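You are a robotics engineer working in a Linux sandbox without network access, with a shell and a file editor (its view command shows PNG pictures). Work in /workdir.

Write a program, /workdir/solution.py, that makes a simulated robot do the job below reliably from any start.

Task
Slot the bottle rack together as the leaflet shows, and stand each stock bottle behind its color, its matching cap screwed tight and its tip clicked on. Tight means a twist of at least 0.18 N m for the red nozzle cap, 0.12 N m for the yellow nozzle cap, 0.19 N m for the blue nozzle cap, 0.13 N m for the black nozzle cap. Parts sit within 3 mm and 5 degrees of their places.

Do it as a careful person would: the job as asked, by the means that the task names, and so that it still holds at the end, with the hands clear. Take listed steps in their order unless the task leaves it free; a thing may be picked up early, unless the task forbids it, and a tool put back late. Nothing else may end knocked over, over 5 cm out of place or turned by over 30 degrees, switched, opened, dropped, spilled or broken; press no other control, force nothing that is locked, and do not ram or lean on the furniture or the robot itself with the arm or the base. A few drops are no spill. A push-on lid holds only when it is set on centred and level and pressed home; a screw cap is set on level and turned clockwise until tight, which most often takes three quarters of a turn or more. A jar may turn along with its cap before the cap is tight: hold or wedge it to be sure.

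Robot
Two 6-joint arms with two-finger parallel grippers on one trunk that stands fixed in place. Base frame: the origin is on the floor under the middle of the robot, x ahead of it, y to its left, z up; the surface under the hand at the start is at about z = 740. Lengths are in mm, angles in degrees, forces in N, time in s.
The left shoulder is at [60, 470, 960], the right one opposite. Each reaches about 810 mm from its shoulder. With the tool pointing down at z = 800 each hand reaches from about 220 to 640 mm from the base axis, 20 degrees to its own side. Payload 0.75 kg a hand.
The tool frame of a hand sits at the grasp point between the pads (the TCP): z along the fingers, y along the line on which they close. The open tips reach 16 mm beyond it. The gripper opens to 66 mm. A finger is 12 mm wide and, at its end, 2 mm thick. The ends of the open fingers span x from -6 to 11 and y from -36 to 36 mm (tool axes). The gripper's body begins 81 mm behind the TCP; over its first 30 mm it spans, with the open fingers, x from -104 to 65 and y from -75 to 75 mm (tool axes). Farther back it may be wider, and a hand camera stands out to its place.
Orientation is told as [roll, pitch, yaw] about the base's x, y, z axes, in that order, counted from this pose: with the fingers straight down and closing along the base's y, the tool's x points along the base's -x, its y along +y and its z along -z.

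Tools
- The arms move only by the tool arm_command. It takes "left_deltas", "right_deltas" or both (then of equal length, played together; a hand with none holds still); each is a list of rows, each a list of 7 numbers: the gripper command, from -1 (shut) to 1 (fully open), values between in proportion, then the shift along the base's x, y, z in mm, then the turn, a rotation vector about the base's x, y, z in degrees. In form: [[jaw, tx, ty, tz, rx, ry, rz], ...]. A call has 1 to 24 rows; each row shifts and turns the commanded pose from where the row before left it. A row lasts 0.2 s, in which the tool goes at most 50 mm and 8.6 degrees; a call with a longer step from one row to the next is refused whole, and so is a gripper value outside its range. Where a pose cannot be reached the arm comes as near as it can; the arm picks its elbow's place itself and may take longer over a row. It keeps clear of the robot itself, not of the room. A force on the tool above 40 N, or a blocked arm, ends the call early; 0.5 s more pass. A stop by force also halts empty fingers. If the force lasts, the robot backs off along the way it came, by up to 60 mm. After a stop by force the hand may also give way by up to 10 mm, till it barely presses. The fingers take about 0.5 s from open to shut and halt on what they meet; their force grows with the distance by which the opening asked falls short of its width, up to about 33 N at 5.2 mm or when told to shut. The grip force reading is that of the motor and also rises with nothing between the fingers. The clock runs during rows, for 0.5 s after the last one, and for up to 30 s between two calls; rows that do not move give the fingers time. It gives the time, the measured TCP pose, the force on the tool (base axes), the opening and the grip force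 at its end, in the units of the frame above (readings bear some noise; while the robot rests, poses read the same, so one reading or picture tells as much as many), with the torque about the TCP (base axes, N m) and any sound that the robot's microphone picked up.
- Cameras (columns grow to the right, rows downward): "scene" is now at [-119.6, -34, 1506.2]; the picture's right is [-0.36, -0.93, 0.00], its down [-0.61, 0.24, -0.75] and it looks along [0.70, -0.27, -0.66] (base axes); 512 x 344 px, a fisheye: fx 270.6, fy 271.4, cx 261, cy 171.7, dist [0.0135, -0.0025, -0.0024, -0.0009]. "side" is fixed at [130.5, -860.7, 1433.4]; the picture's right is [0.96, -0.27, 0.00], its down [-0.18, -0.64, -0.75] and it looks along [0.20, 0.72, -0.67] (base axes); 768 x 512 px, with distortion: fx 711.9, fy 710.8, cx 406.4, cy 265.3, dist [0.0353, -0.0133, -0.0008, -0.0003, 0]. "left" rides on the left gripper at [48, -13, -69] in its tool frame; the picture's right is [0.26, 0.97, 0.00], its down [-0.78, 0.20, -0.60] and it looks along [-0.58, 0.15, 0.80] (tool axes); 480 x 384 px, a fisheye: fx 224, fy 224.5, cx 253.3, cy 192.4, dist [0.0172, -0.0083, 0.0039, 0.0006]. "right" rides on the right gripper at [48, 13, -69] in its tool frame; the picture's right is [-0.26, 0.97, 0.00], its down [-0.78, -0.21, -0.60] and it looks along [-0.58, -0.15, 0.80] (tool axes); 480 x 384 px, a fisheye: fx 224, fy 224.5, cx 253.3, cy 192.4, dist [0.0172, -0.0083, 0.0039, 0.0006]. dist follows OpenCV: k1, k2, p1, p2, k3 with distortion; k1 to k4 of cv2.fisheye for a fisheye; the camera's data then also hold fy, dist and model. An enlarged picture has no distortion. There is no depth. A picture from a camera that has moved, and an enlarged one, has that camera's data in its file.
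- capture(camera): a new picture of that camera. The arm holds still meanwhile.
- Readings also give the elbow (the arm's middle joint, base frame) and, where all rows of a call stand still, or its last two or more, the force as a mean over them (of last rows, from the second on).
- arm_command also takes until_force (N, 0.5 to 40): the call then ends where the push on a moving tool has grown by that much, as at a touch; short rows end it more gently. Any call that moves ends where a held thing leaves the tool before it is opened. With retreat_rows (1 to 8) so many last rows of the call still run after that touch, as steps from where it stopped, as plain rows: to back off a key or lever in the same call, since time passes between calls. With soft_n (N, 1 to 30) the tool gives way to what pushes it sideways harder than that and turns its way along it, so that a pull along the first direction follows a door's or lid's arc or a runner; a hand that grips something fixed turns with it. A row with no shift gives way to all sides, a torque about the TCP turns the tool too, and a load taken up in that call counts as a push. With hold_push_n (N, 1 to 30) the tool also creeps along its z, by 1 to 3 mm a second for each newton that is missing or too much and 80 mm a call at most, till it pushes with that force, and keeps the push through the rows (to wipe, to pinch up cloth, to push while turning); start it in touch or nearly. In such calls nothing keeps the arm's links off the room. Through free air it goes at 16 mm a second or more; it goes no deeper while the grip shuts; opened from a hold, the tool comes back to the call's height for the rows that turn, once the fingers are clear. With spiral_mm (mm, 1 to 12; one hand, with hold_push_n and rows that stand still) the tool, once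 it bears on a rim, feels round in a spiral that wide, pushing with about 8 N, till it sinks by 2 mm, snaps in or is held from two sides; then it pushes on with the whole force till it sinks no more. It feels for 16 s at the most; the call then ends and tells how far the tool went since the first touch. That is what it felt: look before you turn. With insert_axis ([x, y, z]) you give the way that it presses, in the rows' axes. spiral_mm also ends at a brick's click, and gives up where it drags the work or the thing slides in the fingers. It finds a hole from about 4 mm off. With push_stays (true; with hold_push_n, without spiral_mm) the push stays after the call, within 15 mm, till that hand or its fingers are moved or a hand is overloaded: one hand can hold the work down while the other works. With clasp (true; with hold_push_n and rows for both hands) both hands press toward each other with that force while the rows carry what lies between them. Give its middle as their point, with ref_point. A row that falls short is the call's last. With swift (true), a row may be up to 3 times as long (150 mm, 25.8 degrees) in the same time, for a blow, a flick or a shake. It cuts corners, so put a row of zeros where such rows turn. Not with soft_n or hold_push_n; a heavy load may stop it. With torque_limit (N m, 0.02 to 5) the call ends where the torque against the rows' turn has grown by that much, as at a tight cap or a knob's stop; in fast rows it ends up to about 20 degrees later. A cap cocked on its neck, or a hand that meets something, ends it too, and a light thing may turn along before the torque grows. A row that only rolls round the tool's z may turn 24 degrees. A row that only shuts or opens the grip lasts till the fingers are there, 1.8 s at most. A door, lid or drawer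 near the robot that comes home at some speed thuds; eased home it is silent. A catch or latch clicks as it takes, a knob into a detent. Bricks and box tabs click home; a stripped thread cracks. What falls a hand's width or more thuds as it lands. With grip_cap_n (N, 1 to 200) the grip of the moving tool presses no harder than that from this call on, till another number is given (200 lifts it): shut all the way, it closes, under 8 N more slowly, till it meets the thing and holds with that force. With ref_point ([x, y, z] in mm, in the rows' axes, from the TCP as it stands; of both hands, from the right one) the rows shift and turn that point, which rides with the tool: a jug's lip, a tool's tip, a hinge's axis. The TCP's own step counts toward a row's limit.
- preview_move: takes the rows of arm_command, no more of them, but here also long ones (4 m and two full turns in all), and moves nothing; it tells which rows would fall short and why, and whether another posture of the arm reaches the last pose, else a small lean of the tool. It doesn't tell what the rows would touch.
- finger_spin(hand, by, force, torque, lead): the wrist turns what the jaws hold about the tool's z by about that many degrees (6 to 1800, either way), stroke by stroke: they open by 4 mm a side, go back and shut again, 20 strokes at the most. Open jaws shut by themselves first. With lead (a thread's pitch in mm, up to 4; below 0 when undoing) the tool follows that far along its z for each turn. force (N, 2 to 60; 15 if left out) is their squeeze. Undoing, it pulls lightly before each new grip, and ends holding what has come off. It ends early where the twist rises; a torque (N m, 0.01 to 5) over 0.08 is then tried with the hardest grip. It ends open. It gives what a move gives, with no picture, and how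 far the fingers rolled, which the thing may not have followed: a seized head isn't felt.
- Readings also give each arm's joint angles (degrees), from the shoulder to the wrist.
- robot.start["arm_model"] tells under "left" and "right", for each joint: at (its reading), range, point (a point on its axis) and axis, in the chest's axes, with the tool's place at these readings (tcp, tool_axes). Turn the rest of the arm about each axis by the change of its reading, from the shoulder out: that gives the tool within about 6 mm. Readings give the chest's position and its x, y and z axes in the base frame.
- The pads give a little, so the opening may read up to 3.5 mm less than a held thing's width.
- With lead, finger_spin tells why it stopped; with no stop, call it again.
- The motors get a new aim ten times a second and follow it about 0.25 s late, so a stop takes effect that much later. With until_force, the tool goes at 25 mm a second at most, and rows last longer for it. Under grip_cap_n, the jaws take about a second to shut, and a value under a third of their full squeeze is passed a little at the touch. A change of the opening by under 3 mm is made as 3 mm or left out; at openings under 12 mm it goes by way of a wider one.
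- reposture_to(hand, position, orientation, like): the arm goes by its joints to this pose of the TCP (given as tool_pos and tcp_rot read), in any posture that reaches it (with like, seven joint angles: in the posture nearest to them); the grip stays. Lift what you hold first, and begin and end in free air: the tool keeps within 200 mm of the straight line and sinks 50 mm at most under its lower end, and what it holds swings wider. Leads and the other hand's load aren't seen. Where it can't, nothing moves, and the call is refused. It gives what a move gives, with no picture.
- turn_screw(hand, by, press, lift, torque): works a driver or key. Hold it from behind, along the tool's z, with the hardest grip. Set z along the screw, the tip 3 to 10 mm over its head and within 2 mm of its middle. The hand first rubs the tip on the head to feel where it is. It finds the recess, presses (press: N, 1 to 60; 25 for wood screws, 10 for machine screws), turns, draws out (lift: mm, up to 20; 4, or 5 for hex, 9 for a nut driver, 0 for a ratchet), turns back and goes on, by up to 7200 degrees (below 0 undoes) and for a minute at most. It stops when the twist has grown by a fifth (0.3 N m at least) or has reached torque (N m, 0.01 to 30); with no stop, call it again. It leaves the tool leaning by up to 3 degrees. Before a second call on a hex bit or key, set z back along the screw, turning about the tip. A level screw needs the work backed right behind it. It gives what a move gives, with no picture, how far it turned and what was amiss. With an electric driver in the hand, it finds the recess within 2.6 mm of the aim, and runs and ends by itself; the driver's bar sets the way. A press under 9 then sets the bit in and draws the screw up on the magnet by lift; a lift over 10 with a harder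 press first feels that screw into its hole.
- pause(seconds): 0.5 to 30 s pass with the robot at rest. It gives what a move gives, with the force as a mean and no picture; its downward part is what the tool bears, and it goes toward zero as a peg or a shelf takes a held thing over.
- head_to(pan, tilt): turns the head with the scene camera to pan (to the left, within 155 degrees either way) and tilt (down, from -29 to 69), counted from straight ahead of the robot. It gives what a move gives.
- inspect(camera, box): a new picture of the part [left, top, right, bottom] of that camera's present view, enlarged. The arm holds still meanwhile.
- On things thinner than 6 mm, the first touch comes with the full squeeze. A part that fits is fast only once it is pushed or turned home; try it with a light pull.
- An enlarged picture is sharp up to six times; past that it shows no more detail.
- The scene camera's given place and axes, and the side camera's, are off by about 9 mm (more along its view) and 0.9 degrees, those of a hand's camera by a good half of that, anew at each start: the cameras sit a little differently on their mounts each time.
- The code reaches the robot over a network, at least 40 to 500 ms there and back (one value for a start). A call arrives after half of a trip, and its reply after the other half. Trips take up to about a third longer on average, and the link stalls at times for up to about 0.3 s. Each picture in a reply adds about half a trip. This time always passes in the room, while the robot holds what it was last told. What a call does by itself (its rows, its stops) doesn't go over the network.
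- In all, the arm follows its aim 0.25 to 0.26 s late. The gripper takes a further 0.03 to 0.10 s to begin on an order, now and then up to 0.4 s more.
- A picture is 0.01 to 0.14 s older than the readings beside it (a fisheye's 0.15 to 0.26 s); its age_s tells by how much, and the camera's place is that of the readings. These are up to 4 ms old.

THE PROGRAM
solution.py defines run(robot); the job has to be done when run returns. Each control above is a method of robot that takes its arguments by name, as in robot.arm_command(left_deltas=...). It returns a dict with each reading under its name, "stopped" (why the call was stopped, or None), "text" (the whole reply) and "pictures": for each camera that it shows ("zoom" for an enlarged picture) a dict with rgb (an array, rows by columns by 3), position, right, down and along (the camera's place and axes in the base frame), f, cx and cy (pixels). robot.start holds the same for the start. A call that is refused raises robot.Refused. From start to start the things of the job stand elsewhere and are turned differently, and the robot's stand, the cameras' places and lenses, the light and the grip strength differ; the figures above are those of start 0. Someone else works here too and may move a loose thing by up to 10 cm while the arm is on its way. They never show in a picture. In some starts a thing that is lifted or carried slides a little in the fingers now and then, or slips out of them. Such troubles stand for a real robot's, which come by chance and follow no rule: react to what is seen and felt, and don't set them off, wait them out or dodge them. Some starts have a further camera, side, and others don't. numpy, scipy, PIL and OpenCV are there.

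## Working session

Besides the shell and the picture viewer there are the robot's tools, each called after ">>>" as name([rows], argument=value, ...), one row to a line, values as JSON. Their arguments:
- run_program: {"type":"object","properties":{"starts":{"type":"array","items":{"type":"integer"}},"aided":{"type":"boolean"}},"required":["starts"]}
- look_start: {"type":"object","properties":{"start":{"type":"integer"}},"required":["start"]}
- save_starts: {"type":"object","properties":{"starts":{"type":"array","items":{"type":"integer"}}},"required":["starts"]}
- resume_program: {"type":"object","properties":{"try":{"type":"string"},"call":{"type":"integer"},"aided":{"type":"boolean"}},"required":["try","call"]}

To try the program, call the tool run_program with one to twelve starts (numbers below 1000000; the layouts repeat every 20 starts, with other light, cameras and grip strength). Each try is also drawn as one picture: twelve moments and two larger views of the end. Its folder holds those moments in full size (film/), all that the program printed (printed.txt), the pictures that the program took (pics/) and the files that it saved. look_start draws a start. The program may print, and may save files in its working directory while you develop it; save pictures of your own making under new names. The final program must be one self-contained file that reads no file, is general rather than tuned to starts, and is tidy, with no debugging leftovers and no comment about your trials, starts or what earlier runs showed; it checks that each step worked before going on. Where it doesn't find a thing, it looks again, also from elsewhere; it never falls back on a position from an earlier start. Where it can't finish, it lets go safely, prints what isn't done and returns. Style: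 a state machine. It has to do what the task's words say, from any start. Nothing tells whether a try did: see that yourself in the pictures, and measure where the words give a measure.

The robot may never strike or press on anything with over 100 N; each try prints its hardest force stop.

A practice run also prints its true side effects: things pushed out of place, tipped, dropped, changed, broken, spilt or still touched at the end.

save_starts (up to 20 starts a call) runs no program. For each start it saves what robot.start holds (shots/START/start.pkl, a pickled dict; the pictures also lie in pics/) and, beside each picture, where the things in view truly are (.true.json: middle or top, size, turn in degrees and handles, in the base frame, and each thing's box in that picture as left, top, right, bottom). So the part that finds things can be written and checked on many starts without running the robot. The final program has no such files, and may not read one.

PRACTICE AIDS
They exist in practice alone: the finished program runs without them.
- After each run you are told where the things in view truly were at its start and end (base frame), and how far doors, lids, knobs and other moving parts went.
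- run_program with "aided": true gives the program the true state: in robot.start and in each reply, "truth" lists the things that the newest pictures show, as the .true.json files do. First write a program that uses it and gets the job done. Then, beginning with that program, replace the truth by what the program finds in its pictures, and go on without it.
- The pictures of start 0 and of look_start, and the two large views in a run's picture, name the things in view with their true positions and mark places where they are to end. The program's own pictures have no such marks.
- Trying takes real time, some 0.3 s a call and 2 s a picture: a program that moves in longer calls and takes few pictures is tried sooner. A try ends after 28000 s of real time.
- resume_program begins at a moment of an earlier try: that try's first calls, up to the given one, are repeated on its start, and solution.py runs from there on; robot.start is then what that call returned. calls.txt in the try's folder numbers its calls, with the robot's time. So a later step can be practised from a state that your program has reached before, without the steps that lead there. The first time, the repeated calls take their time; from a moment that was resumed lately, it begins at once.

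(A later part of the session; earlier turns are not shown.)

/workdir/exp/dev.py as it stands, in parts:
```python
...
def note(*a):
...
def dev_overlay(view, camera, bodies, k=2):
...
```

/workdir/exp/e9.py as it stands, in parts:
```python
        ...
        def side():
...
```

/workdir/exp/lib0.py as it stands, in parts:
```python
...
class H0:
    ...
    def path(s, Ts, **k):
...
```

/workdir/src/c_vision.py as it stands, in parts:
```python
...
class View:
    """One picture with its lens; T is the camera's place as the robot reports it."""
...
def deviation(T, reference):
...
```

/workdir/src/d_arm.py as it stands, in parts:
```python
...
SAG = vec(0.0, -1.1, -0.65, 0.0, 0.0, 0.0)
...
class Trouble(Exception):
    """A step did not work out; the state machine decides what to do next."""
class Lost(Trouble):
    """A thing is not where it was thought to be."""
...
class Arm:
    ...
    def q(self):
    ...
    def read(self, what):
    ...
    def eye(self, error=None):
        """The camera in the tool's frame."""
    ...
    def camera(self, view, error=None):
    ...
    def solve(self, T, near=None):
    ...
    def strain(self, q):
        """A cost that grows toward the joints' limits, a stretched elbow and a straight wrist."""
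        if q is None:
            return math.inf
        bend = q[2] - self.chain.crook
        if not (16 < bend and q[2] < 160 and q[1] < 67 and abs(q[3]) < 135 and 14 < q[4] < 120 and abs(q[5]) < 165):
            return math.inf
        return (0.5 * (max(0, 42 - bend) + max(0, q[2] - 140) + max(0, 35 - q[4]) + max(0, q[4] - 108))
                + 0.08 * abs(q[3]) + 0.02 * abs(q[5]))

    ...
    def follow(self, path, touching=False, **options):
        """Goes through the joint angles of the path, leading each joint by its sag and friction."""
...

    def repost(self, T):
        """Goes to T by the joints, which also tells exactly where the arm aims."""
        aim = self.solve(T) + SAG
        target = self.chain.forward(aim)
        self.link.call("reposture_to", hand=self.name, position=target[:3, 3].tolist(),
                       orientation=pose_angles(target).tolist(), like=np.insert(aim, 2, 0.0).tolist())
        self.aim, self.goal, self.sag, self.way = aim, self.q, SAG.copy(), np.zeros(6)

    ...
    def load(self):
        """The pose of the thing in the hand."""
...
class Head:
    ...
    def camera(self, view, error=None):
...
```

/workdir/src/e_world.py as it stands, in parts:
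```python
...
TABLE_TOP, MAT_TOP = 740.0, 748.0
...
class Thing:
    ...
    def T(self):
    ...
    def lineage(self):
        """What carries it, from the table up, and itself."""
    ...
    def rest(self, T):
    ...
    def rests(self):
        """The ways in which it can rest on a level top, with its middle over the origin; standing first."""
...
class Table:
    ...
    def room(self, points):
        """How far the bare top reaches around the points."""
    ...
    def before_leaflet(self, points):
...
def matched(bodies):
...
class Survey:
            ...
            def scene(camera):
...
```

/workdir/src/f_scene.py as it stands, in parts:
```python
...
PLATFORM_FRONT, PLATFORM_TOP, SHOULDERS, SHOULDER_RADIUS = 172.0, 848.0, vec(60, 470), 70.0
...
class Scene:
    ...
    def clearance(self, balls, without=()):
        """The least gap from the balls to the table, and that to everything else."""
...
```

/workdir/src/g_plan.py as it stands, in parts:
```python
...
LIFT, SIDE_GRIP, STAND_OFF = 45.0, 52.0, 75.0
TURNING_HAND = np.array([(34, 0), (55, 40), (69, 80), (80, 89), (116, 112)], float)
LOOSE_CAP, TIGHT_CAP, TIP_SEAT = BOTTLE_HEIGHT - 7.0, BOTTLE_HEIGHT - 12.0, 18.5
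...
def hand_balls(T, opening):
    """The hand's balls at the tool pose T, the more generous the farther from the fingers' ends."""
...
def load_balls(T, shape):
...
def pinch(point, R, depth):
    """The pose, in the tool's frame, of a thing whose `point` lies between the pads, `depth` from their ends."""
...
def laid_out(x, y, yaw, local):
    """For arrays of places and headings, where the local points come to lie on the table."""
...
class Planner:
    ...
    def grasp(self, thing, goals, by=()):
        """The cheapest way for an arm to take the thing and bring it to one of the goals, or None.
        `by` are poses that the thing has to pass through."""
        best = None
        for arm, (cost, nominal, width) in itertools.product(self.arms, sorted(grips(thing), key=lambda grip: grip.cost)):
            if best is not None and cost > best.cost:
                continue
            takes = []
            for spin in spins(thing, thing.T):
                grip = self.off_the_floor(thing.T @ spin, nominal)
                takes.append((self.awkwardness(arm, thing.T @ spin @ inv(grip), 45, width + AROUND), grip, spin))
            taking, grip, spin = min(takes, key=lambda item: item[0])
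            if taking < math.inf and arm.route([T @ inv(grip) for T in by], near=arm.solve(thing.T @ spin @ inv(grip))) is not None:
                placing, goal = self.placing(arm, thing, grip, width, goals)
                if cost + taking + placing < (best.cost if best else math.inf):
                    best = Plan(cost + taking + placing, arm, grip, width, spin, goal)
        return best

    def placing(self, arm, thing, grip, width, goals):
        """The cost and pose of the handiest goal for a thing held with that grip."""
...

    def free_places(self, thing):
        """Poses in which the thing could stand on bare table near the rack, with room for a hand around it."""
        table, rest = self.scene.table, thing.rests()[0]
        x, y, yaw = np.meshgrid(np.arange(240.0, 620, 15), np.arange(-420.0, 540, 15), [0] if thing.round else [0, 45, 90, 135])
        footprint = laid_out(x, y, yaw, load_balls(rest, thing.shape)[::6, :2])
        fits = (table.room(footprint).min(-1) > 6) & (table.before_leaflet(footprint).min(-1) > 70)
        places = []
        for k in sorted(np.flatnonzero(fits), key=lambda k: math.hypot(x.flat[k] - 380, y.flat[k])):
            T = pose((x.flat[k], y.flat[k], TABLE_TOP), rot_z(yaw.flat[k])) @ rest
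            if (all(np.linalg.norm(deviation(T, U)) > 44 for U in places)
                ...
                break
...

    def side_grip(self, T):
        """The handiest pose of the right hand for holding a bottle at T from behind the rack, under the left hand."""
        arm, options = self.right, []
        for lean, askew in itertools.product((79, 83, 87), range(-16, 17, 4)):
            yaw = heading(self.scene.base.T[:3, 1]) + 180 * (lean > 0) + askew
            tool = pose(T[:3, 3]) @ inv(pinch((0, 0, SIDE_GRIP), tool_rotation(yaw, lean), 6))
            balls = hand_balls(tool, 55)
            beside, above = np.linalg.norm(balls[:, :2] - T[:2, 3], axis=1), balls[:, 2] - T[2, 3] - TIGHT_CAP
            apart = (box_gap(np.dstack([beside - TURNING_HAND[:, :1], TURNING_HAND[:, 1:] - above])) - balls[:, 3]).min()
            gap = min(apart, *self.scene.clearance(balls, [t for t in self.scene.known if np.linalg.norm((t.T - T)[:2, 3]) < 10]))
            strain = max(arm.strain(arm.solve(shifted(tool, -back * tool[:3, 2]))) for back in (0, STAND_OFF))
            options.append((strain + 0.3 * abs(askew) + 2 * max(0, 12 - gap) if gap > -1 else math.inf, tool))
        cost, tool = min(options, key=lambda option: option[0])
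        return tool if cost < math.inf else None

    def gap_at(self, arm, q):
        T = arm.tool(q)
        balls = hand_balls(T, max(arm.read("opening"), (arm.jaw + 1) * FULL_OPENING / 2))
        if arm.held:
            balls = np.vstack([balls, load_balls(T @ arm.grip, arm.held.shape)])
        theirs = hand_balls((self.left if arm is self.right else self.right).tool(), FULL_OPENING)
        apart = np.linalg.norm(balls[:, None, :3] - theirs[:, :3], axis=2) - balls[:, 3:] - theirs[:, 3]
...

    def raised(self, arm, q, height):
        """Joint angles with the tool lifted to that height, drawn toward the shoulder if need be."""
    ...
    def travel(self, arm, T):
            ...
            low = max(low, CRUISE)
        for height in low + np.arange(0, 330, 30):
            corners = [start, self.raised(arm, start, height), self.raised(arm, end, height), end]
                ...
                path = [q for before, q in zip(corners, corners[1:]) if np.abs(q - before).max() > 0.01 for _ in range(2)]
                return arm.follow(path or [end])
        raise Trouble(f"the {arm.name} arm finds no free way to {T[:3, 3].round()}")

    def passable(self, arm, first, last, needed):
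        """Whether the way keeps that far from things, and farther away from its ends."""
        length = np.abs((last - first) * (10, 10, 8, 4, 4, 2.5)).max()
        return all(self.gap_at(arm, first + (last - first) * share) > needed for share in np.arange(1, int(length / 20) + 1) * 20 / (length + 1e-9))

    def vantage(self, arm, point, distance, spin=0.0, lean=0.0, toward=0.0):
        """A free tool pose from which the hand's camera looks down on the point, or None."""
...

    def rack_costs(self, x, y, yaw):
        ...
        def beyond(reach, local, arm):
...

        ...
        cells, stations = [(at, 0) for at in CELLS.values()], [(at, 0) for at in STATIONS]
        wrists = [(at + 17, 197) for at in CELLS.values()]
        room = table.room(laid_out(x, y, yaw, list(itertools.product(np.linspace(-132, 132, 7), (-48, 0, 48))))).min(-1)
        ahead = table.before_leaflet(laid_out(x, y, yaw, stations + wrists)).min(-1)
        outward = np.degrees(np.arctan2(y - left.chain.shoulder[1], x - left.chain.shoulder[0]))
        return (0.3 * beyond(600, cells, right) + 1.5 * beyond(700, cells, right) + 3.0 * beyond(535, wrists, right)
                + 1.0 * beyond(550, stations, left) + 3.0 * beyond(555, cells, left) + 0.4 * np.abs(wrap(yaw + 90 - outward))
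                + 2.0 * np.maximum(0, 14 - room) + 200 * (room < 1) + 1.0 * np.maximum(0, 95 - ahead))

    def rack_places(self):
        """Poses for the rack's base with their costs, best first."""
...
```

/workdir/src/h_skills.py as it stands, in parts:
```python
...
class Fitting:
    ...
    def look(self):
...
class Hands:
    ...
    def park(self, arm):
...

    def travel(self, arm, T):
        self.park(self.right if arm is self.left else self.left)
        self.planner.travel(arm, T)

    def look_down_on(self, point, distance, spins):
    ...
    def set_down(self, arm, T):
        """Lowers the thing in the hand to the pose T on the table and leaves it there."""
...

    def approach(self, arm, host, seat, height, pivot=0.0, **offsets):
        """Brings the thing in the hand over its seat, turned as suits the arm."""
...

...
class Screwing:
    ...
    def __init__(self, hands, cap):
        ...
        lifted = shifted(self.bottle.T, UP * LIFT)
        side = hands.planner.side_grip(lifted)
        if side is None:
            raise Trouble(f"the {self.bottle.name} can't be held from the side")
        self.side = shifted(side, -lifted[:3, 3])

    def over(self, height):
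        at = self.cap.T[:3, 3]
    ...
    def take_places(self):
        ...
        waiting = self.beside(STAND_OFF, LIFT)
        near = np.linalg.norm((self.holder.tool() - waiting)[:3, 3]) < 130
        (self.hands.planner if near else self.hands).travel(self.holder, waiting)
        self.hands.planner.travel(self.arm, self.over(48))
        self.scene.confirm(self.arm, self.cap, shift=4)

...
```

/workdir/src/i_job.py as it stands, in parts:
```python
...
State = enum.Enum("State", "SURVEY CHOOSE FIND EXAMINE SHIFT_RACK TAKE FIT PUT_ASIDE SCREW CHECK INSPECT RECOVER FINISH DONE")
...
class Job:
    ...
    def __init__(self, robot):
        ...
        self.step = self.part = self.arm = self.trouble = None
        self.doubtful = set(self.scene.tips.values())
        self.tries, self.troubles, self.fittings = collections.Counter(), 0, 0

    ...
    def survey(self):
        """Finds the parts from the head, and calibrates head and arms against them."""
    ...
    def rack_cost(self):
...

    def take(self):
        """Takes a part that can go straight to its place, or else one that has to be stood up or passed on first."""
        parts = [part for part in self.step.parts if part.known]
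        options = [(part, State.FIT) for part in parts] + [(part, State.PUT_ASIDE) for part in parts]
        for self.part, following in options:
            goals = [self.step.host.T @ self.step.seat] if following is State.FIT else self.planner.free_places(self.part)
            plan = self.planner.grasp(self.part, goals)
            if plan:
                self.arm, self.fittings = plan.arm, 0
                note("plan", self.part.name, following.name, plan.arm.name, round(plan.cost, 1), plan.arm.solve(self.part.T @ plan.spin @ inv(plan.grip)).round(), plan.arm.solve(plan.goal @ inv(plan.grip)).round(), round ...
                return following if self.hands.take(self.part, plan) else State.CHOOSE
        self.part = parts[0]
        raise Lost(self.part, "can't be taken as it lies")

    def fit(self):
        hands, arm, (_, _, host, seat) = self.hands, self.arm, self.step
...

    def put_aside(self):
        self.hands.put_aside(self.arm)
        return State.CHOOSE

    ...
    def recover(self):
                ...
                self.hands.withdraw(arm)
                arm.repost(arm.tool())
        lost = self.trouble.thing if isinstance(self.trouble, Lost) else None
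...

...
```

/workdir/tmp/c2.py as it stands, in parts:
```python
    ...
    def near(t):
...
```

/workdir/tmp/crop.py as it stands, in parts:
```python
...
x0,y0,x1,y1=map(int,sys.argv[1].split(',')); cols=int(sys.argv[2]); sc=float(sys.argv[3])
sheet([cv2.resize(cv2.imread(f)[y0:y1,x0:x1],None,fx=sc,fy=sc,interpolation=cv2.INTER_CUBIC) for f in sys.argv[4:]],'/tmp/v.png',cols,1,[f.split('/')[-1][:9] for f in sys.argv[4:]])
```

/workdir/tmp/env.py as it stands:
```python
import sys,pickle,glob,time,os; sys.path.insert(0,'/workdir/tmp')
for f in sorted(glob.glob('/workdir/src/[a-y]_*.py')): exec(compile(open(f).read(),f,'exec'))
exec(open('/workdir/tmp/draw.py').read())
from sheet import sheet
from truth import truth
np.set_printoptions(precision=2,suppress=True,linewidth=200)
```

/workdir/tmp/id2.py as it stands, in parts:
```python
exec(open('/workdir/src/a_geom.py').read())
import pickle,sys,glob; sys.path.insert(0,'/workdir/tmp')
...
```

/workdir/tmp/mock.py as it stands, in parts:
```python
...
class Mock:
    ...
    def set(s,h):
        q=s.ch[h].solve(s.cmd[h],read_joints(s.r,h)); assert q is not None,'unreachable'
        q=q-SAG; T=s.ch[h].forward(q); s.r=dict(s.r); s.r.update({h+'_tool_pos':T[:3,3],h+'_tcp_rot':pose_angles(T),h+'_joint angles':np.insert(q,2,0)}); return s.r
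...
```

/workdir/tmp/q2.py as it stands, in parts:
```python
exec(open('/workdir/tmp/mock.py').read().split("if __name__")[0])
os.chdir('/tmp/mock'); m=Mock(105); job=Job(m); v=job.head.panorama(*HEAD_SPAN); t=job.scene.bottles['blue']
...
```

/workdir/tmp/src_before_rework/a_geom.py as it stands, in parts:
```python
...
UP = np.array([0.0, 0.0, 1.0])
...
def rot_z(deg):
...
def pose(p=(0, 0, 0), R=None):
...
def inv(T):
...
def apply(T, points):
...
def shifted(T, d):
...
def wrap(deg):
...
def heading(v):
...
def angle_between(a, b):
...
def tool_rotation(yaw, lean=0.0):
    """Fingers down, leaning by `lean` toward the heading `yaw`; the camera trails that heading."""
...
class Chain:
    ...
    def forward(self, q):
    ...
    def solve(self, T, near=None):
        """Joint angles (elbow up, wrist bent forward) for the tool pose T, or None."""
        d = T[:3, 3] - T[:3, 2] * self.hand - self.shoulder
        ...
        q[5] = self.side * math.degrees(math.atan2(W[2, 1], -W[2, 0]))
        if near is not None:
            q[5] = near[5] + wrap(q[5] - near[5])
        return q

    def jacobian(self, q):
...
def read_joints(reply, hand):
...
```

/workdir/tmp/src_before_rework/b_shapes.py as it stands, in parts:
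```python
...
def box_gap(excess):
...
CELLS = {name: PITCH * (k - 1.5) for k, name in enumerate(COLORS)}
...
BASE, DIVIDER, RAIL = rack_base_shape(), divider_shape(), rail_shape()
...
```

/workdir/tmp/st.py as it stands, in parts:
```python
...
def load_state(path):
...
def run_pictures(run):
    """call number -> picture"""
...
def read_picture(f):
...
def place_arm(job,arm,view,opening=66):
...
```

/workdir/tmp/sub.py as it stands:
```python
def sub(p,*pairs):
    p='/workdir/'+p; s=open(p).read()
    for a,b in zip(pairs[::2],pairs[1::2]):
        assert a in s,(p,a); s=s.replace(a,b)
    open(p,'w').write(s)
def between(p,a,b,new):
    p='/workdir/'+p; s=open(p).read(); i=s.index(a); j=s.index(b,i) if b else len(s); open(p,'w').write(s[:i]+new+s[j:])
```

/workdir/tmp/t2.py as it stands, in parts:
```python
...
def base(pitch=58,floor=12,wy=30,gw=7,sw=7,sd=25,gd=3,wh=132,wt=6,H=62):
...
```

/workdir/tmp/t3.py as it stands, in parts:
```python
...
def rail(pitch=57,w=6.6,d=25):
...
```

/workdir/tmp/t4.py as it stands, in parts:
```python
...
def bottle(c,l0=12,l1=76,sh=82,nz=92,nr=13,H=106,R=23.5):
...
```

```bash
cd /workdir; export OMP_NUM_THREADS=1 OPENBLAS_NUM_THREADS=1; grep -h "rack " /tmp/mock/*/log.txt | grep -v STATE | cut -c1-150; cat > /tmp/t.py <<'E'
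exec(open('/workdir/tmp/st.py').read())
for n,c in ((102,'yellow'),(105,'black')):
    fs=sorted(glob.glob(f'/tmp/mock/{n}/state_*.pkl'),key=os.path.getmtime)
    name,d=pickle.load(open(fs[-1],'rb')); d['start']=pickle.load(open(f'/workdir/shots/{n%20}/start.pkl','rb')); pickle.dump((name,d),open('/tmp/s.pkl','wb'))
    job=load_state('/tmp/s.pkl'); self=job.planner; T=shifted(job.scene.bottles[c].T,UP*LIFT); arm=self.right
    print(n,job.scene.base.T[:3,3],heading(job.scene.base.T[:3,0]),T[:3,3],job.rack_cost())
    for lean, askew in itertools.product((79, 87), range(-16, 17, 8)):
            yaw = heading(self.scene.base.T[:3, 1]) + 180 * (lean > 0) + askew
            tool = pose(T[:3, 3]) @ inv(pinch((0, 0, SIDE_GRIP), tool_rotation(yaw, lean), 6))
            balls = hand_balls(tool, 55)
            beside, above = np.linalg.norm(balls[:, :2] - T[:2, 3], axis=1), balls[:, 2] - T[2, 3] - TIGHT_CAP
            apart = (box_gap(np.dstack([beside - TURNING_HAND[:, :1], TURNING_HAND[:, 1:] - above])) - balls[:, 3]).min()
            gap = self.scene.clearance(balls, [t for t in self.scene.known if np.linalg.norm((t.T - T)[:2, 3]) < 10])
            print(lean,askew,round(apart),np.round(gap),[None if q is None else q.round() for q in [arm.solve(shifted(tool, -back * tool[:3, 2])) for back in (0, STAND_OFF)]])
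E
python /tmp/t.py
```

```text
[36 0] rack left [360.  70. 740.] -172.50000000000003 7.872361918838335 58.684262095233 1342.968723614653
[37 0] rack left [420. 150. 740.] 150.0 5.275343878562297 204.03374736646532 1653.391671664791
[36 0] rack right [330.   0. 740.] -150.0 2.6882790471562115 47.299680031040424 184.49255825873263
[37 0] rack left [390. 140. 740.] 150.0 3.856695306923189 115.61804258110926 1494.2074914325437
[36 0] rack right [390.  90. 740.] 180.0 14.664221655861661 142.41564064182242 1428.3962344762722
[36 0] rack left [360. 110. 740.] 180.0 3.9791841696551593 52.92045348906886 952.7871775718916
[36 0] rack left [370. 100. 740.] 180.0 13.171752489213276 77.56735546598571 1180.9962240396264
[33 0] rack left [360. 110. 740.] 180.0 5.666464743251188 57.178170136814 1908.717817318836
[36 0] rack left [400. 110. 740.] 172.5 3.5782800687087386 168.56006779859243 901.2108765517645
[37 0] rack left [380.  90. 740.] 180.0 5.1450822473328826 81.55441474826601 1854.2388826481533
102 [420. 150. 740.] 150.0 [444.68 135.75 797.  ] 192.28013878775826
79 -16 3 [59. -3.] [array([  63.,   56.,   71., -143.,   32.,  151.]), array([  66.,   45.,   94., -147.,   42.,  158.])]
79 -8 3 [59.  2.] [array([  60.,   55.,   74., -164.,   29.,  167.]), array([  61.,   43.,   97., -166.,   40.,  171.])]
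79 0 3 [59.  4.] [array([  57.,   55.,   74.,  173.,   28., -174.]), array([  56.,   43.,   97.,  174.,   40., -176.])]
79 8 3 [59.  2.] [array([  53.,   56.,   72.,  151.,   30., -157.]), array([  51.,   44.,   95.,  154.,   41., -163.])]
79 16 3 [59. -2.] [array([  50.,   58.,   69.,  131.,   34., -142.]), array([  47.,   46.,   91.,  136.,   44., -151.])]
87 -16 24 [46. -4.] [array([  63.,   60.,   71., -151.,   41.,  158.]), array([  66.,   50.,   94., -152.,   54.,  164.])]
87 -8 24 [46. -0.] [array([  60.,   59.,   73., -168.,   40.,  171.]), array([  61.,   49.,   97., -168.,   53.,  173.])]
87 0 24 [46.  3.] [array([  57.,   58.,   74.,  175.,   39., -176.]), array([  56.,   48.,   97.,  175.,   53., -177.])]
87 8 24 [46. -0.] [array([  53.,   59.,   72.,  157.,   41., -163.]), array([  51.,   49.,   95.,  158.,   53., -168.])]
87 16 24 [46. -4.] [array([  50.,   61.,   68.,  141.,   43., -151.]), array([  46.,   51.,   91.,  142.,   55., -158.])]
105 [390. 140. 740.] 149.99999999999994 [315.95 182.75 797.  ] 108.46638091318061
79 -16 3 [51. -6.] [array([  78.,   57.,   71., -122.,   40.,  137.]), array([  83.,   46.,   91., -124.,   49.,  145.])]
79 -8 3 [51. -3.] [array([  75.,   54.,   76., -138.,   36.,  149.]), array([  79.,   43.,   97., -141.,   45.,  156.])]
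79 0 3 [59.  4.] [array([  72.,   53.,   79., -157.,   33.,  163.]), array([  74.,   42.,  101., -159.,   43.,  167.])]
79 8 3 [59.  2.] [array([  69.,   53.,   80., -178.,   31.,  179.]), array([  69.,   41.,  102., -179.,   42.,  179.])]
79 16 3 [59. -3.] [array([  66.,   53.,   79.,  161.,   32., -165.]), array([  64.,   42.,  101.,  162.,   43., -169.])]
87 -16 24 [ 38. -35.] [array([  78.,   60.,   70., -131.,   48.,  145.]), array([  84.,   51.,   90., -132.,   59.,  152.])]
87 -8 24 [ 46. -29.] [array([  75.,   58.,   75., -146.,   45.,  156.]), array([  79.,   49.,   96., -147.,   57.,  162.])]
87 0 24 [46. -8.] [array([  72.,   56.,   79., -162.,   43.,  167.]), array([  74.,   47.,  100., -163.,   56.,  171.])]
87 8 24 [46. -0.] [array([  69.,   56.,   80., -179.,   43.,  179.]), array([  69.,   47.,  102., -179.,   55.,  179.])]
87 16 24 [46. -4.] [array([  65.,   56.,   79.,  165.,   43., -169.]), array([  64.,   47.,  101.,  165.,   55., -172.])]
```

```bash
cd /workdir; export OMP_NUM_THREADS=1 OPENBLAS_NUM_THREADS=1; cat > /tmp/t.py <<'E'
exec(open('/workdir/tmp/st.py').read())
ims=[]
for n in (100,102,103,105,108,110,112,114,117,119):
    d=pickle.load(open(f'/tmp/mock/{n}/survey.pkl','rb')); d['start']=pickle.load(open(f'/workdir/shots/{n%20}/start.pkl','rb')); pickle.dump(('x',d),open('/tmp/s.pkl','wb'))
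    job=load_state('/tmp/s.pkl'); tb=job.scene.table
    im=np.dstack([tb.bare*120+60]*3).astype(np.uint8).copy()
    P=lambda p:(int((p[1]-tb.LOW[1])/3),int((p[0]-tb.LOW[0])/3))
    for j,f in enumerate(tb.far): cv2.circle(im,(j,int((f-150)/3)),1,(0,0,255),-1)
    for t in job.scene.known:
        for p in apply(t.T,t.shape.points[::5]): cv2.circle(im,P(p),0,(0,200,255),-1)
    c,T=job.planner.rack_places()[0]
    for p in apply(T,BASE.points[::5]): cv2.circle(im,P(p),0,(0,255,0),-1)
    for x in CELLS.values(): cv2.circle(im,P(apply(T,(x+17,197,0))),2,(255,0,0),-1)
    im=im[::-1,::-1].copy(); cv2.putText(im,'%d c=%.0f'%(n,c),(5,15),0,.5,(255,255,255)); ims.append(im)
print(job.hands.right.chain.limits.tolist())
cv2.imwrite('/tmp/v.png',np.vstack([np.hstack(ims[i:i+3]) for i in (0,3,6)]))
E
python /tmp/t.py
```

```text
[[-175.0, 175.0], [-104.0, 70.0], [2.0, 178.0], [-175.0, 175.0], [-105.0, 126.0], [-175.0, 175.0]]
```

View /tmp/v.png

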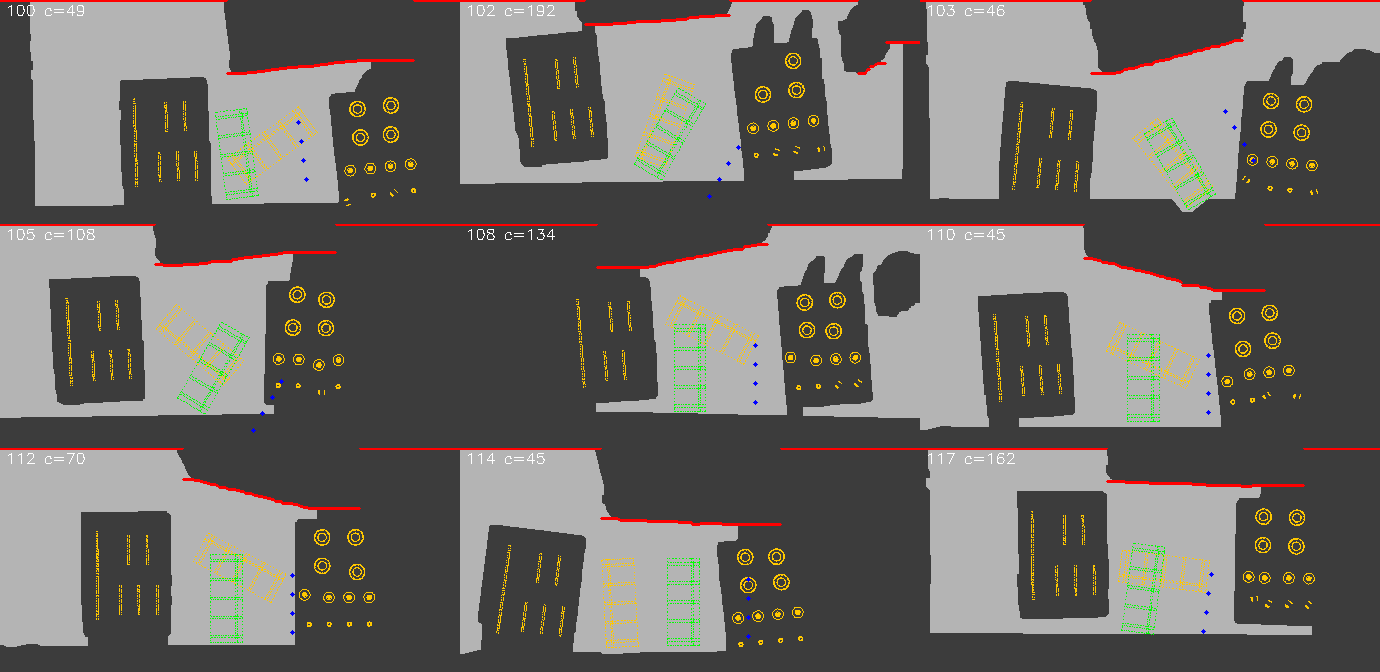

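```bash
cd /workdir; export OMP_NUM_THREADS=1 OPENBLAS_NUM_THREADS=1; cat > /tmp/e.py <<'E'
exec(open('/workdir/tmp/sub.py').read())
sub('src/a_geom.py','''        """Joint angles (elbow up, wrist bent forward) for the tool pose T, or None."""''',
'''        """Joint angles for the tool pose T, or None: elbow up, wrist bent as at `near` or else forward."""''',
'''        if near is not None:
            q[5] = near''','''        if near is not None:
            if near[4] < 0:
                q[3:] = wrap(q[3] + 180), -q[4], q[5] + 180
            q[5] = near''')
sub('src/d_arm.py','''abs(q[3]) < 135 and 14 < q[4] < 120 and''','''abs(q[3]) < 135 and 14 < abs(q[4]) and -100 < q[4] < 120 and''',
'''max(0, 35 - q[4])''','''max(0, 35 - abs(q[4]))''',
'''    def repost(self, T):''','''    def repost(self, T, like=None):''',
'''        aim = self.solve(T) + SAG
''','''        aim = self.solve(T, like) + SAG
''')
between('src/g_plan.py','    def side_grip(','    def gap_at(','''    def side_grip(self, T):
        """The handiest pose and joint angles of the right hand for holding a bottle at T from behind the rack,
        under the left hand; or None."""
        arm, options = self.right, []
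        lifted = [thing for thing in self.scene.known if np.linalg.norm((thing.T - T)[:2, 3]) < 10 and thing.round]
        for lean, askew in itertools.product((79, 83, 87), range(-16, 17, 4)):
            yaw = heading(self.scene.base.T[:3, 1]) + 180 + askew
            tool = pose(T[:3, 3]) @ inv(pinch((0, 0, SIDE_GRIP), tool_rotation(yaw, lean), 6))
            waiting = tool @ pose((0, 0, -STAND_OFF))
            balls = np.vstack([hand_balls(tool, 55), hand_balls(waiting, 55)])
            beside, above = np.linalg.norm(balls[:, :2] - T[:2, 3], axis=1), balls[:, 2] - T[2, 3] - TIGHT_CAP
            apart = (box_gap(np.dstack([beside - TURNING_HAND[:, :1], TURNING_HAND[:, 1:] - above])) - balls[:, 3]).min()
            gap = min(apart, *self.scene.clearance(balls, lifted))
            for bend in (1, -1) if gap > -1 else ():
                like = bend * np.eye(6)[4]
                strain = max(arm.strain(arm.solve(U, like)) for U in (tool, waiting))
                options.append((strain + 6 * (bend < 0) + 0.3 * abs(askew) + 2 * max(0, 12 - gap), tool, arm.solve(waiting, like)))
        cost, *best = min(options, key=lambda option: option[0], default=[math.inf])
        return best if cost < math.inf else None

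''')
sub('src/g_plan.py','''    def travel(self, arm, T):
        """Takes the tool to T by the joints, as high over the things as it has to."""
        start, end = arm.q, arm.solve(T)
''','''    def travel(self, arm, T, like=None):
        """Takes the tool to T by the joints, as high over the things as it has to."""
        start, end = arm.q, arm.solve(T, like)
''','''                return arm.follow(path or [end])
''','''                arm.follow(path or [end])
                if np.abs(arm.q - end).max() > 15:
                    note("  astray", arm.q.round(), end.round())  # dev
                    arm.repost(T, end)
                return
''',
'''        wrists = [(at + 17, 197) for at in CELLS.values()]
''','''        wrists = [(at, 197) for at in CELLS.values()]
        nearest = laid_out(x, y, yaw, [(at, 197 + STAND_OFF) for at in CELLS.values()])[..., 0].min(-1)
''',
'''        ahead = table.before_leaflet(laid_out(x, y, yaw, stations + wrists)).min(-1)
''','''        ahead = table.before_leaflet(laid_out(x, y, yaw, stations + wrists)).min(-1)
''',
'''+ 3.0 * beyond(535, wrists, right)
''','''+ 3.0 * beyond(535, wrists, right)
                + 1.5 * np.maximum(0, PLATFORM_FRONT + 10 - nearest)
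''')
sub('src/h_skills.py','''        side = hands.planner.side_grip(lifted)
        if side is None:
            raise Trouble(f"the {self.bottle.name} can't be held from the side")
        self.side = shifted(side, -lifted[:3, 3])
''','''        side = hands.planner.side_grip(lifted)
        if side is None:
            raise Trouble(f"the {self.bottle.name} can't be held from the side")
        self.side, self.posture = shifted(side[0], -lifted[:3, 3]), side[1]
        note("side", self.posture.round())  # dev
''','''        near = np.linalg.norm((self.holder.tool() - waiting)[:3, 3]) < 130
        (self.hands.planner if near else self.hands).travel(self.holder, waiting)
''','''        if np.abs(self.holder.q - self.posture).max() > 45:
            self.hands.park(self.arm)
        self.hands.planner.travel(self.holder, waiting, self.posture)
''')
sub('src/i_job.py','''                arm.repost(arm.tool())''','''                arm.repost(arm.tool(), arm.q)''')
sub('tmp/mock.py',"q=s.ch[h].solve(s.cmd[h],read_joints(s.r,h)); assert q is not None,'unreachable'",
"n=read_joints(s.r,h); qs=[s.ch[h].solve(s.cmd[h],np.r_[n[:4],b,n[5]]) for b in (1,-1)]; assert qs[0] is not None,'unreachable'; q=min(qs,key=lambda q:np.abs(q-n).sum())")
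E
python /tmp/e.py; (timeout 550 python tmp/mock.py 100 102 103 105 108 > tmp/m_a.txt 2>&1 & timeout 550 python tmp/mock.py 110 112 114 117 119 > tmp/m_b.txt 2>&1; wait); cat tmp/m_a.txt tmp/m_b.txt | cut -c1-120 | uniq | grep -v "clock\|Gimbal\|s.cmd"; for n in 100 102 103 105 110 112 114 117 119; do grep -h "rack [lr]\|side\|astray" /tmp/mock/$n/log.txt | grep -v STATE | sed 's/^\[[0-9 ]*\]//; s/\(\.[0-9]\)[0-9]*/\1/g; s/  */ /g' | tr '\n' ';' | cut -c1-260; echo; done
```

```text
## 100 [] ['yellow tip', 'black tip'] 0
Trouble: the yellow tip can't be taken as it lies
The rack is together and filled.
## 102 ['red bottle'] ['red tip', 'yellow tip', 'blue tip'] 0
Trouble: the right arm finds no free way to [ 200. -760. 1100.]
The rack is together and filled.
## 103 [] ['red tip', 'black tip'] 0
Trouble: the red tip can't be taken as it lies
The rack is together and filled.
## 105 [] ['yellow tip'] 0
The rack is together and filled.
## 108 ['divider'] ['red tip', 'yellow tip'] 0
The divider is nowhere to be found.
Not done: slot in divider 5; slot in the rail; stand the red bottle in the rack; stand the yellow bottle in the rack; st
## 110 [] ['red tip', 'yellow tip'] 0
The rack is together and filled.
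## 112 [] [] 0
The rack is together and filled.
## 114 [] [] 0
The rack is together and filled.
## 117 [] ['red tip', 'yellow tip', 'blue tip', 'black tip'] 0
The rack is together and filled.
## 119 [] ['red tip', 'yellow tip', 'black tip'] 0
The rack is together and filled.
 rack left [350. 80. 740.] 180.0 7.7 62.9 1351.9; side [ 32. 59. 66. 93. 73. -125.]; side [ 40. 43. 103. -59. -63. 29.]; side [ 46. 39. 113. -50. -64. 21.]; side [ 53. 36. 122. -41. -66. 14.];

 rack left [420. 160. 740.] 150.0 5.2 196.4 1639.6; side [ 69. 50. 93. 6. -50. -4.]; side [ 42. 52. 87. -38. -53. 24.]; side [ 64. 49. 95. 5. -51. -3.]; side [ 57. 49. 95. -4. -51. 2.];

 rack right [330. 0. 740.] -157.5 2.8 64.5 235.4; side [ 28. 64. 56. 83. 89. -120.]; side [ 29. 48. 91. 90. 81. -139.]; side [ 29. 42. 106. 92. 80. -148.]; side [ 35. 37. 135. -62. -83. 8.];

 rack left [400. 140. 740.] 150.0 3.8 118.2 1446.2; side [ 73. 42. 100. 19. -42. -12.]; side [ 45. 45. 98. -31. -50. 18.]; side [ 65. 44. 102. 7. -49. -4.]; side [ 58. 43. 103. -3. -49. 2.];

 rack left [360. 90. 740.] 180.0 4.0 59.3 957.5; side [ 33. 58. 68. 97. 69. -127.]; side [ 40. 45. 99. -59. -62. 31.]; side [ 46. 41. 110. -51. -63. 23.]; side [ 55. 37. 121. -35. -64. 12.];

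 rack left [380. 110. 740.] 172.5 14.1 81.3 1233.0; side [ 34. 56. 73. 104. 63. -131.]; side [ 44. 45. 99. -48. -56. 26.]; side [ 50. 41. 108. -39. -58. 19.]; side [ 60. 38. 116. -21. -59. 9.];

 rack left [350. 100. 740.] 180.0 4.6 59.0 1887.6; side [ 34. 58. 69. 98. 68. -127.]; side [ 42. 45. 99. -58. -61. 30.]; side [ 48. 41. 110. -49. -62. 22.]; side [ 55. 38. 118. -40. -64. 15.];

 rack left [410. 130. 740.] 157.5 3.2 187.5 866.3; side [ 37. 53. 85. -52. -58. 32.]; side [ 51. 44. 101. -22. -50. 13.]; side [ 58. 43. 104. -12. -50. 6.]; side [ 66. 42. 105. -2. -51. 1.];

 rack left [380. 110. 740.] 172.5 5.2 93.4 1878.4; side [ 34. 56. 73. 104. 63. -131.]; side [ 44. 45. 99. -48. -56. 26.]; side [ 50. 41. 108. -39. -58. 19.]; side [ 60. 38. 116. -21. -59. 9.];
```

```bash
cd /workdir; export OMP_NUM_THREADS=1 OPENBLAS_NUM_THREADS=1; cat > /tmp/e.py <<'E'
exec(open('/workdir/tmp/sub.py').read())
sub('src/g_plan.py',"strain + 6 * (bend < 0)","strain + 8 * (bend * arm.q[4] < 0)")
between('src/g_plan.py','        for height in low + np.arange(0, 330, 30):','    def vantage(','''        ways = []
        for height in low + np.arange(0, 330, 30):
            corners = [start, self.raised(arm, start, height), self.raised(arm, end, height), end]
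            ways.append((min(self.least_gap(arm, a, b) for a, b in zip(corners, corners[1:])), corners))
            if ways[-1][0] > needed:
                break
        gap, corners = max(ways, key=lambda way: way[0])
        if gap < min(needed, 3):
            raise Trouble(f"the {arm.name} arm finds no free way to {T[:3, 3].round()}")
        arm.follow([q for before, q in zip(corners, corners[1:]) if np.abs(q - before).max() > 0.01 for _ in range(2)] or [end])
        if np.abs(arm.q - end).max() > 15:
            note("  astray", arm.q.round(), end.round())  # dev
            arm.repost(T, end)

    def least_gap(self, arm, first, last):
        length = np.abs((last - first) * (10, 10, 8, 4, 4, 2.5)).max()
        return min((self.gap_at(arm, first + (last - first) * way / length) for way in np.arange(20, length, 20)), default=math.inf)

''')
E
python /tmp/e.py; cat > /tmp/t.py <<'E'
exec(open('/workdir/tmp/st.py').read())
for n in (100,102,103,105,110,112,117):
    fs=sorted(glob.glob(f'/tmp/mock/{n}/state_*.pkl'),key=os.path.getmtime)
    for f in fs[-20:]:
        name,d=pickle.load(open(f,'rb'))
        if d['step'] and 'tip' in d['step'][0] and name=='EXAMINE' or name=='TAKE' and 'tip' in d['step'][0]: break
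    d['start']=pickle.load(open(f'/workdir/shots/{n%20}/start.pkl','rb')); pickle.dump((name,d),open('/tmp/s.pkl','wb'))
    job=load_state('/tmp/s.pkl'); sc=job.scene; pl=job.planner
    for c,t in list(sc.tips.items())[::3]:
        if t.host: continue
        at=t.middle; out=''; own=t.own
        for yaw in range(0,360,30):
            t.rest(pose((at[0],at[1],748),rot_z(yaw))@t.rests()[1])
            p=pl.grasp(t,[sc.caps[c].T@pose((0,0,TIP_SEAT))])
            out+=' %3.0f'%p.cost if p else ' (%.0f)'%pl.grasp(t,pl.free_places(t)).cost if pl.grasp(t,pl.free_places(t)) else '  --'
        t.own=own
        print(n,c,at.round(),out)
E
python /tmp/t.py; python tmp/mock.py 102 | cut -c1-100
```

```text
100 red [ 249. -461.  757.]   10  11  12  --  --  38  38  38  --  --  12  11
100 black [ 216. -262.  754.]   13  12  17  --  --  --  32  --  --  --  23  15
102 red [ 375. -303.  754.]   14  13  14  16  17  20  26  27  24  19  17  16
102 black [ 356. -109.  757.]   17  20  20  16  15  16  21  28  27  21  19  17
103 red [ 245. -402.  754.]   12  11  13  --  --  40  40  43  --  --  14  13
103 black [ 282. -199.  754.]   13  12  17  17  20  21  22  21  21  20  17  15
105 red [ 334. -234.  757.]   11  10  10  14  13  21  24  23  23  17  14  13
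105 black [338. -55. 757.]   19  20  16  17  15  17  16  25  28  23  16  13
110 red [ 305. -351.  754.]   11  10  11  14  14  27  28  27  28  16  13  12
110 black [ 288. -158.  757.]   14  12  11  13  17  21  24  24  23  21  18  15
112 red [ 294. -329.  757.]   10   9  12  13  15  27  28  28  28  17  13  11
112 black [ 293. -148.  757.]   13  12  11  12  15  19  24  24  24  23  18  15
117 red [ 351. -385.  754.]    8   8  10  16  13  19  26  26  20  13  11  10
117 black [ 370. -223.  754.]   12  10  11  13  14  16  19  27  26  18  16  13
## 102 ['red bottle'] ['red tip', 'yellow tip', 'blue tip'] 0
The rack is together and filled.
clock 1373 calls 612 cpu 33
```

```bash
cd /workdir; export OMP_NUM_THREADS=1 OPENBLAS_NUM_THREADS=1; cat > /tmp/e.py <<'E'
exec(open('/workdir/tmp/sub.py').read())
between('src/g_plan.py','    def free_places(','    def side_grip(','''    def free_places(self, thing, rest):
        """Poses in which the thing could rest that way on bare table near the middle, with room for a hand around it."""
        table = self.scene.table
        yaws = [0] if thing.round and rest[2, 2] > 0.9 else np.arange(0, 360, 45)
        x, y, yaw = np.meshgrid(np.arange(270.0, 620, 15), np.arange(-420.0, 540, 15), yaws)
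        footprint = laid_out(x, y, yaw, load_balls(rest, thing.shape)[::6, :2])
        fits = (table.room(footprint).min(-1) > 6) & (table.before_leaflet(footprint).min(-1) > 70)
        rack = [other for other in self.scene.known if other.lineage[0] is self.scene.base]
        places = []
        for k in sorted(np.flatnonzero(fits), key=lambda k: math.hypot(x.flat[k] - 380, y.flat[k])):
            T = pose((x.flat[k], y.flat[k], TABLE_TOP), rot_z(yaw.flat[k])) @ rest
            if all(np.linalg.norm(deviation(T, U)) > 44 for U in places):
                balls = load_balls(T, thing.shape)[::3]
                beside_rack = min(other.shape.gap(apply(inv(other.T), balls[:, :3])).min() for other in rack) if rack else 100
                if beside_rack > 70 and self.scene.clearance(balls, [thing])[1] > 35:
                    places.append(T)
            if len(places) == 10:
                break
        return places

    def stopovers(self, thing, rest, goal):
        """The best free places from which the thing, resting that way, can be taken to the goal."""
        own, found = thing.own, []
        for thing.own in self.free_places(thing, rest):
            plan = self.grasp(thing, [goal])
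            found += [(plan.cost, thing.own)] if plan else []
        thing.own = own
        return [T for cost, T in found if cost < min(cost for cost, _ in found) + 8]

''')
between('src/h_skills.py','    def put_aside(','    def approach(','''    def put_aside(self, arm, places=()):
        """Puts the thing in the hand down on one of the places, or else on any free one, standing if it can."""
        thing = arm.held
        self.scene.look(arm)
        for choice in itertools.chain([places], (self.planner.free_places(thing, rest) for rest in thing.rests())):
            cost, goal = self.planner.placing(arm, thing, arm.grip, arm.width, choice)
            if cost < math.inf:
                self.travel(arm, shifted(goal, UP * 30) @ inv(arm.grip))
                return self.set_down(arm, goal)
        raise Trouble(f"there is no place to put the {thing.name} down")

''')
sub('src/g_plan.py','''                   key=lambda item: item[0])

    def free''','''                   key=lambda item: item[0], default=(math.inf, None))

    def free''')
between('src/i_job.py','    def take(self):','    def fit(self):','''    def take(self):
        """Takes a part that can go straight to its place, or else one that has to be turned or passed on first."""
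        goal = self.step.host.T @ self.step.seat
        parts = [part for part in self.step.parts if part.known]
        for rest, self.part in itertools.product([None] + self.part.rests()[:1 + self.part.round], parts):
            self.places = [] if rest is None else self.planner.stopovers(self.part, rest, goal)
            plan = self.planner.grasp(self.part, [goal] if rest is None else self.places)
            if plan:
                self.arm, self.fittings = plan.arm, 0
                note("plan", self.part.name, len(self.places), plan.arm.name, round(plan.cost, 1), plan.arm.solve(self.part.T @ plan.spin @ inv(plan.grip)).round(), plan.arm.solve(plan.goal @ inv(plan.grip)).round(), round(angle_between(plan.grip[:3, 2], -UP)))  # dev
                return State.CHOOSE if not self.hands.take(self.part, plan) else State.PUT_ASIDE if self.places else State.FIT
        raise Lost(parts[0], "can't be taken as it lies")

''')
sub('src/i_job.py',"self.hands.put_aside(self.arm)\n        return State.CHOOSE","self.hands.put_aside(self.arm, self.places)\n        return State.CHOOSE",
"        self.doubtful = set(self.scene.tips.values())\n","        self.doubtful, self.places = set(self.scene.tips.values()), []\n")
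E
python /tmp/e.py; (timeout 550 python tmp/mock.py 100 102 > tmp/m_a.txt 2>&1 & timeout 550 python tmp/mock.py 103 117 > tmp/m_b.txt 2>&1; wait); cat tmp/m_a.txt tmp/m_b.txt | cut -c1-120 | uniq | grep -v "Gimbal\|s.cmd"; grep -h "plan.*tip" /tmp/mock/10[03]/log.txt | cut -c1-150
cat > /tmp/t.py <<'E'
exec(open('/workdir/tmp/st.py').read())
def seen(scene, arm, view, best, expected, chain, fits): print([ (round(b.agreement,2),b.seen) for b in best.free],[round(matched(f[2])) for f in fits], deviation(best.free[0].T,chain[0].T).round(1))
for run in ('017_start135','017_start126','017_start121','017_start112','017_start129'):
    L=open(f'/workdir/runs/{run}/log.txt').read().split('\n'); i=[k for k,l in enumerate(L) if 'STATE TAKE slot in the rail' in l][0]
    c=int(L[i][1:].split()[0]); job=load_state(f'/workdir/runs/{run}/state_{c:04d}.pkl'); pics=run_pictures(run); n=min(k for k in pics if k>c)
    arm=job.hands.left; v=View(read_picture(pics[n]),arm.cast); place_arm(job,arm,v,24); arm.picture=lambda:v
    job.scene.look(arm,job.scene.rail,shift=4)
E
python /tmp/t.py
```

```text
## 100 [] ['yellow tip', 'black tip'] 0
Trouble: the yellow tip can't be taken as it lies
The rack is together and filled.
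clock 1110 calls 505 cpu 20
## 102 ['red bottle'] ['red tip', 'yellow tip', 'blue tip'] 0
The rack is together and filled.
clock 1373 calls 613 cpu 55
## 103 [] ['red tip', 'black tip'] 0
Trouble: the red tip can't be taken as it lies
The rack is together and filled.
clock 1062 calls 498 cpu 19
## 117 [] ['red tip', 'yellow tip', 'blue tip', 'black tip'] 0
The rack is together and filled.
clock 1082 calls 490 cpu 20
[432 933] plan red tip 0 right 9.9 [  2.  24. 131.   1.  57.   1.] [  58.   47.   55.   -9.   46. -162.] 32
[456 991] plan yellow tip 0 right 20.1 [ 53.  26. 131. -37.  51. -24.] [ 46.  46.  69.  64.  51. -96.] 55
[471 1024] plan blue tip 0 right 8.0 [ 35.  17. 137.   2.  41.   3.] [  67.   46.   52.   -6.   67. -157.] 15
[487 1062] plan black tip 0 right 12.7 [ 40.  39. 109.  16.  76.  12.] [ 84.  49.  58. -47.  74.  98.] 45
[436 913] plan red tip 0 right 11.7 [  9.  33. 125.  -8.  67.  -4.] [ 69.  51.  54. -47.  70.  91.] 45
[451 946] plan yellow tip 0 right 6.2 [  30.   17.  136.   11.   41. -159.] [59. 37. 70. -2. 59.  7.] 15
[467 986] plan blue tip 0 right 3.2 [ 45.  16. 135.   0.  29.   0.] [62. 38. 66.  0. 76. -5.] 0
[482 1020] plan black tip 0 right 20.8 [ 51.  24. 120.   0.  36.   1.] [ 40.  46. 102.  92.  89.  32.] 90
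[(np.float64(0.68), 214)] [60, -6, 58] [  0.1   1.   -0.   -0.    0.2 180. ]
[(np.float64(0.75), 229)] [80] [ -0.3   0.5   0.2  -0.1   0.  179.9]
[(np.float64(0.71), 220)] [69] [  0.2   0.2   0.1   0.    0.1 179.9]
[(np.float64(0.77), 171)] [63] [ -0.1   0.1   0.   -0.1  -0.1 179.9]
[(np.float64(0.74), 213)] [72] [ -0.4   0.    0.1  -0.1   0.1 180. ]
```

```bash
cd /workdir; export OMP_NUM_THREADS=1 OPENBLAS_NUM_THREADS=1; cat > /tmp/t.py <<'E'
exec(open('/workdir/tmp/st.py').read())
ims=[]
def seen(scene, arm, view, best, expected, chain, fits): ims.append(dev_overlay(view,best.camera,best.bodies,3)[:900,500:1100])
for run in ('017_start135','017_start126'):
    L=open(f'/workdir/runs/{run}/log.txt').read().split('\n'); i=[k for k,l in enumerate(L) if 'STATE TAKE slot in the rail' in l][0]
    print([l for l in L if 'spot rail' in l])
    c=int(L[i][1:].split()[0]); job=load_state(f'/workdir/runs/{run}/state_{c:04d}.pkl'); pics=run_pictures(run); n=min(k for k in pics if k>c)
    print('label normal before',-job.scene.rail.T[:3,1], job.scene.rail.T[:3,3])
    arm=job.hands.left; v=View(read_picture(pics[n]),arm.cast); place_arm(job,arm,v,24); arm.picture=lambda:v
    job.scene.look(arm,job.scene.rail,shift=4); print('after',-job.scene.rail.T[:3,1], 'camera', arm.camera(v)[:3,3], arm.camera(v)[:3,0])
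cv2.imwrite('/tmp/v.png',np.hstack(ims))
E
python /tmp/t.py
```

```text
['[10 9] spot rail [(0.6, [366.0, 597.0, 748.0], 1)]', '[301 520] spot rail [(0.75, [359.0, 586.0, 748.0], 1)]', '[303 532] spot rail [(0.67, [343.0, 585.0, 748.0], 1)]']
label normal before [ 0.09 -1.   -0.  ] [359.53 586.57 748.  ]
after [-0.09  1.   -0.  ] camera [338.94 570.86 914.32] [-0.34  0.94 -0.01]
['[10 7] spot rail [(0.56, [467.0, 515.0, 748.0], 1)]', '[297 413] spot rail [(0.79, [457.0, 522.0, 748.0], 1)]', '[299 428] spot rail [(0.69, [516.0, 521.0, 748.0], 1)]', '[309 440] spot rail [(0.76, [457.0, 522.0, 748.0], 1)]', '[311 451] spot rail [(0.69, [494.0, 521.0, 748.0], 1)]']
label normal before [-0.03 -1.   -0.  ] [456.88 521.58 748.  ]
after [0.03 1.   0.  ] camera [434.64 509.03 915.04] [-0.23  0.97  0.  ]
```

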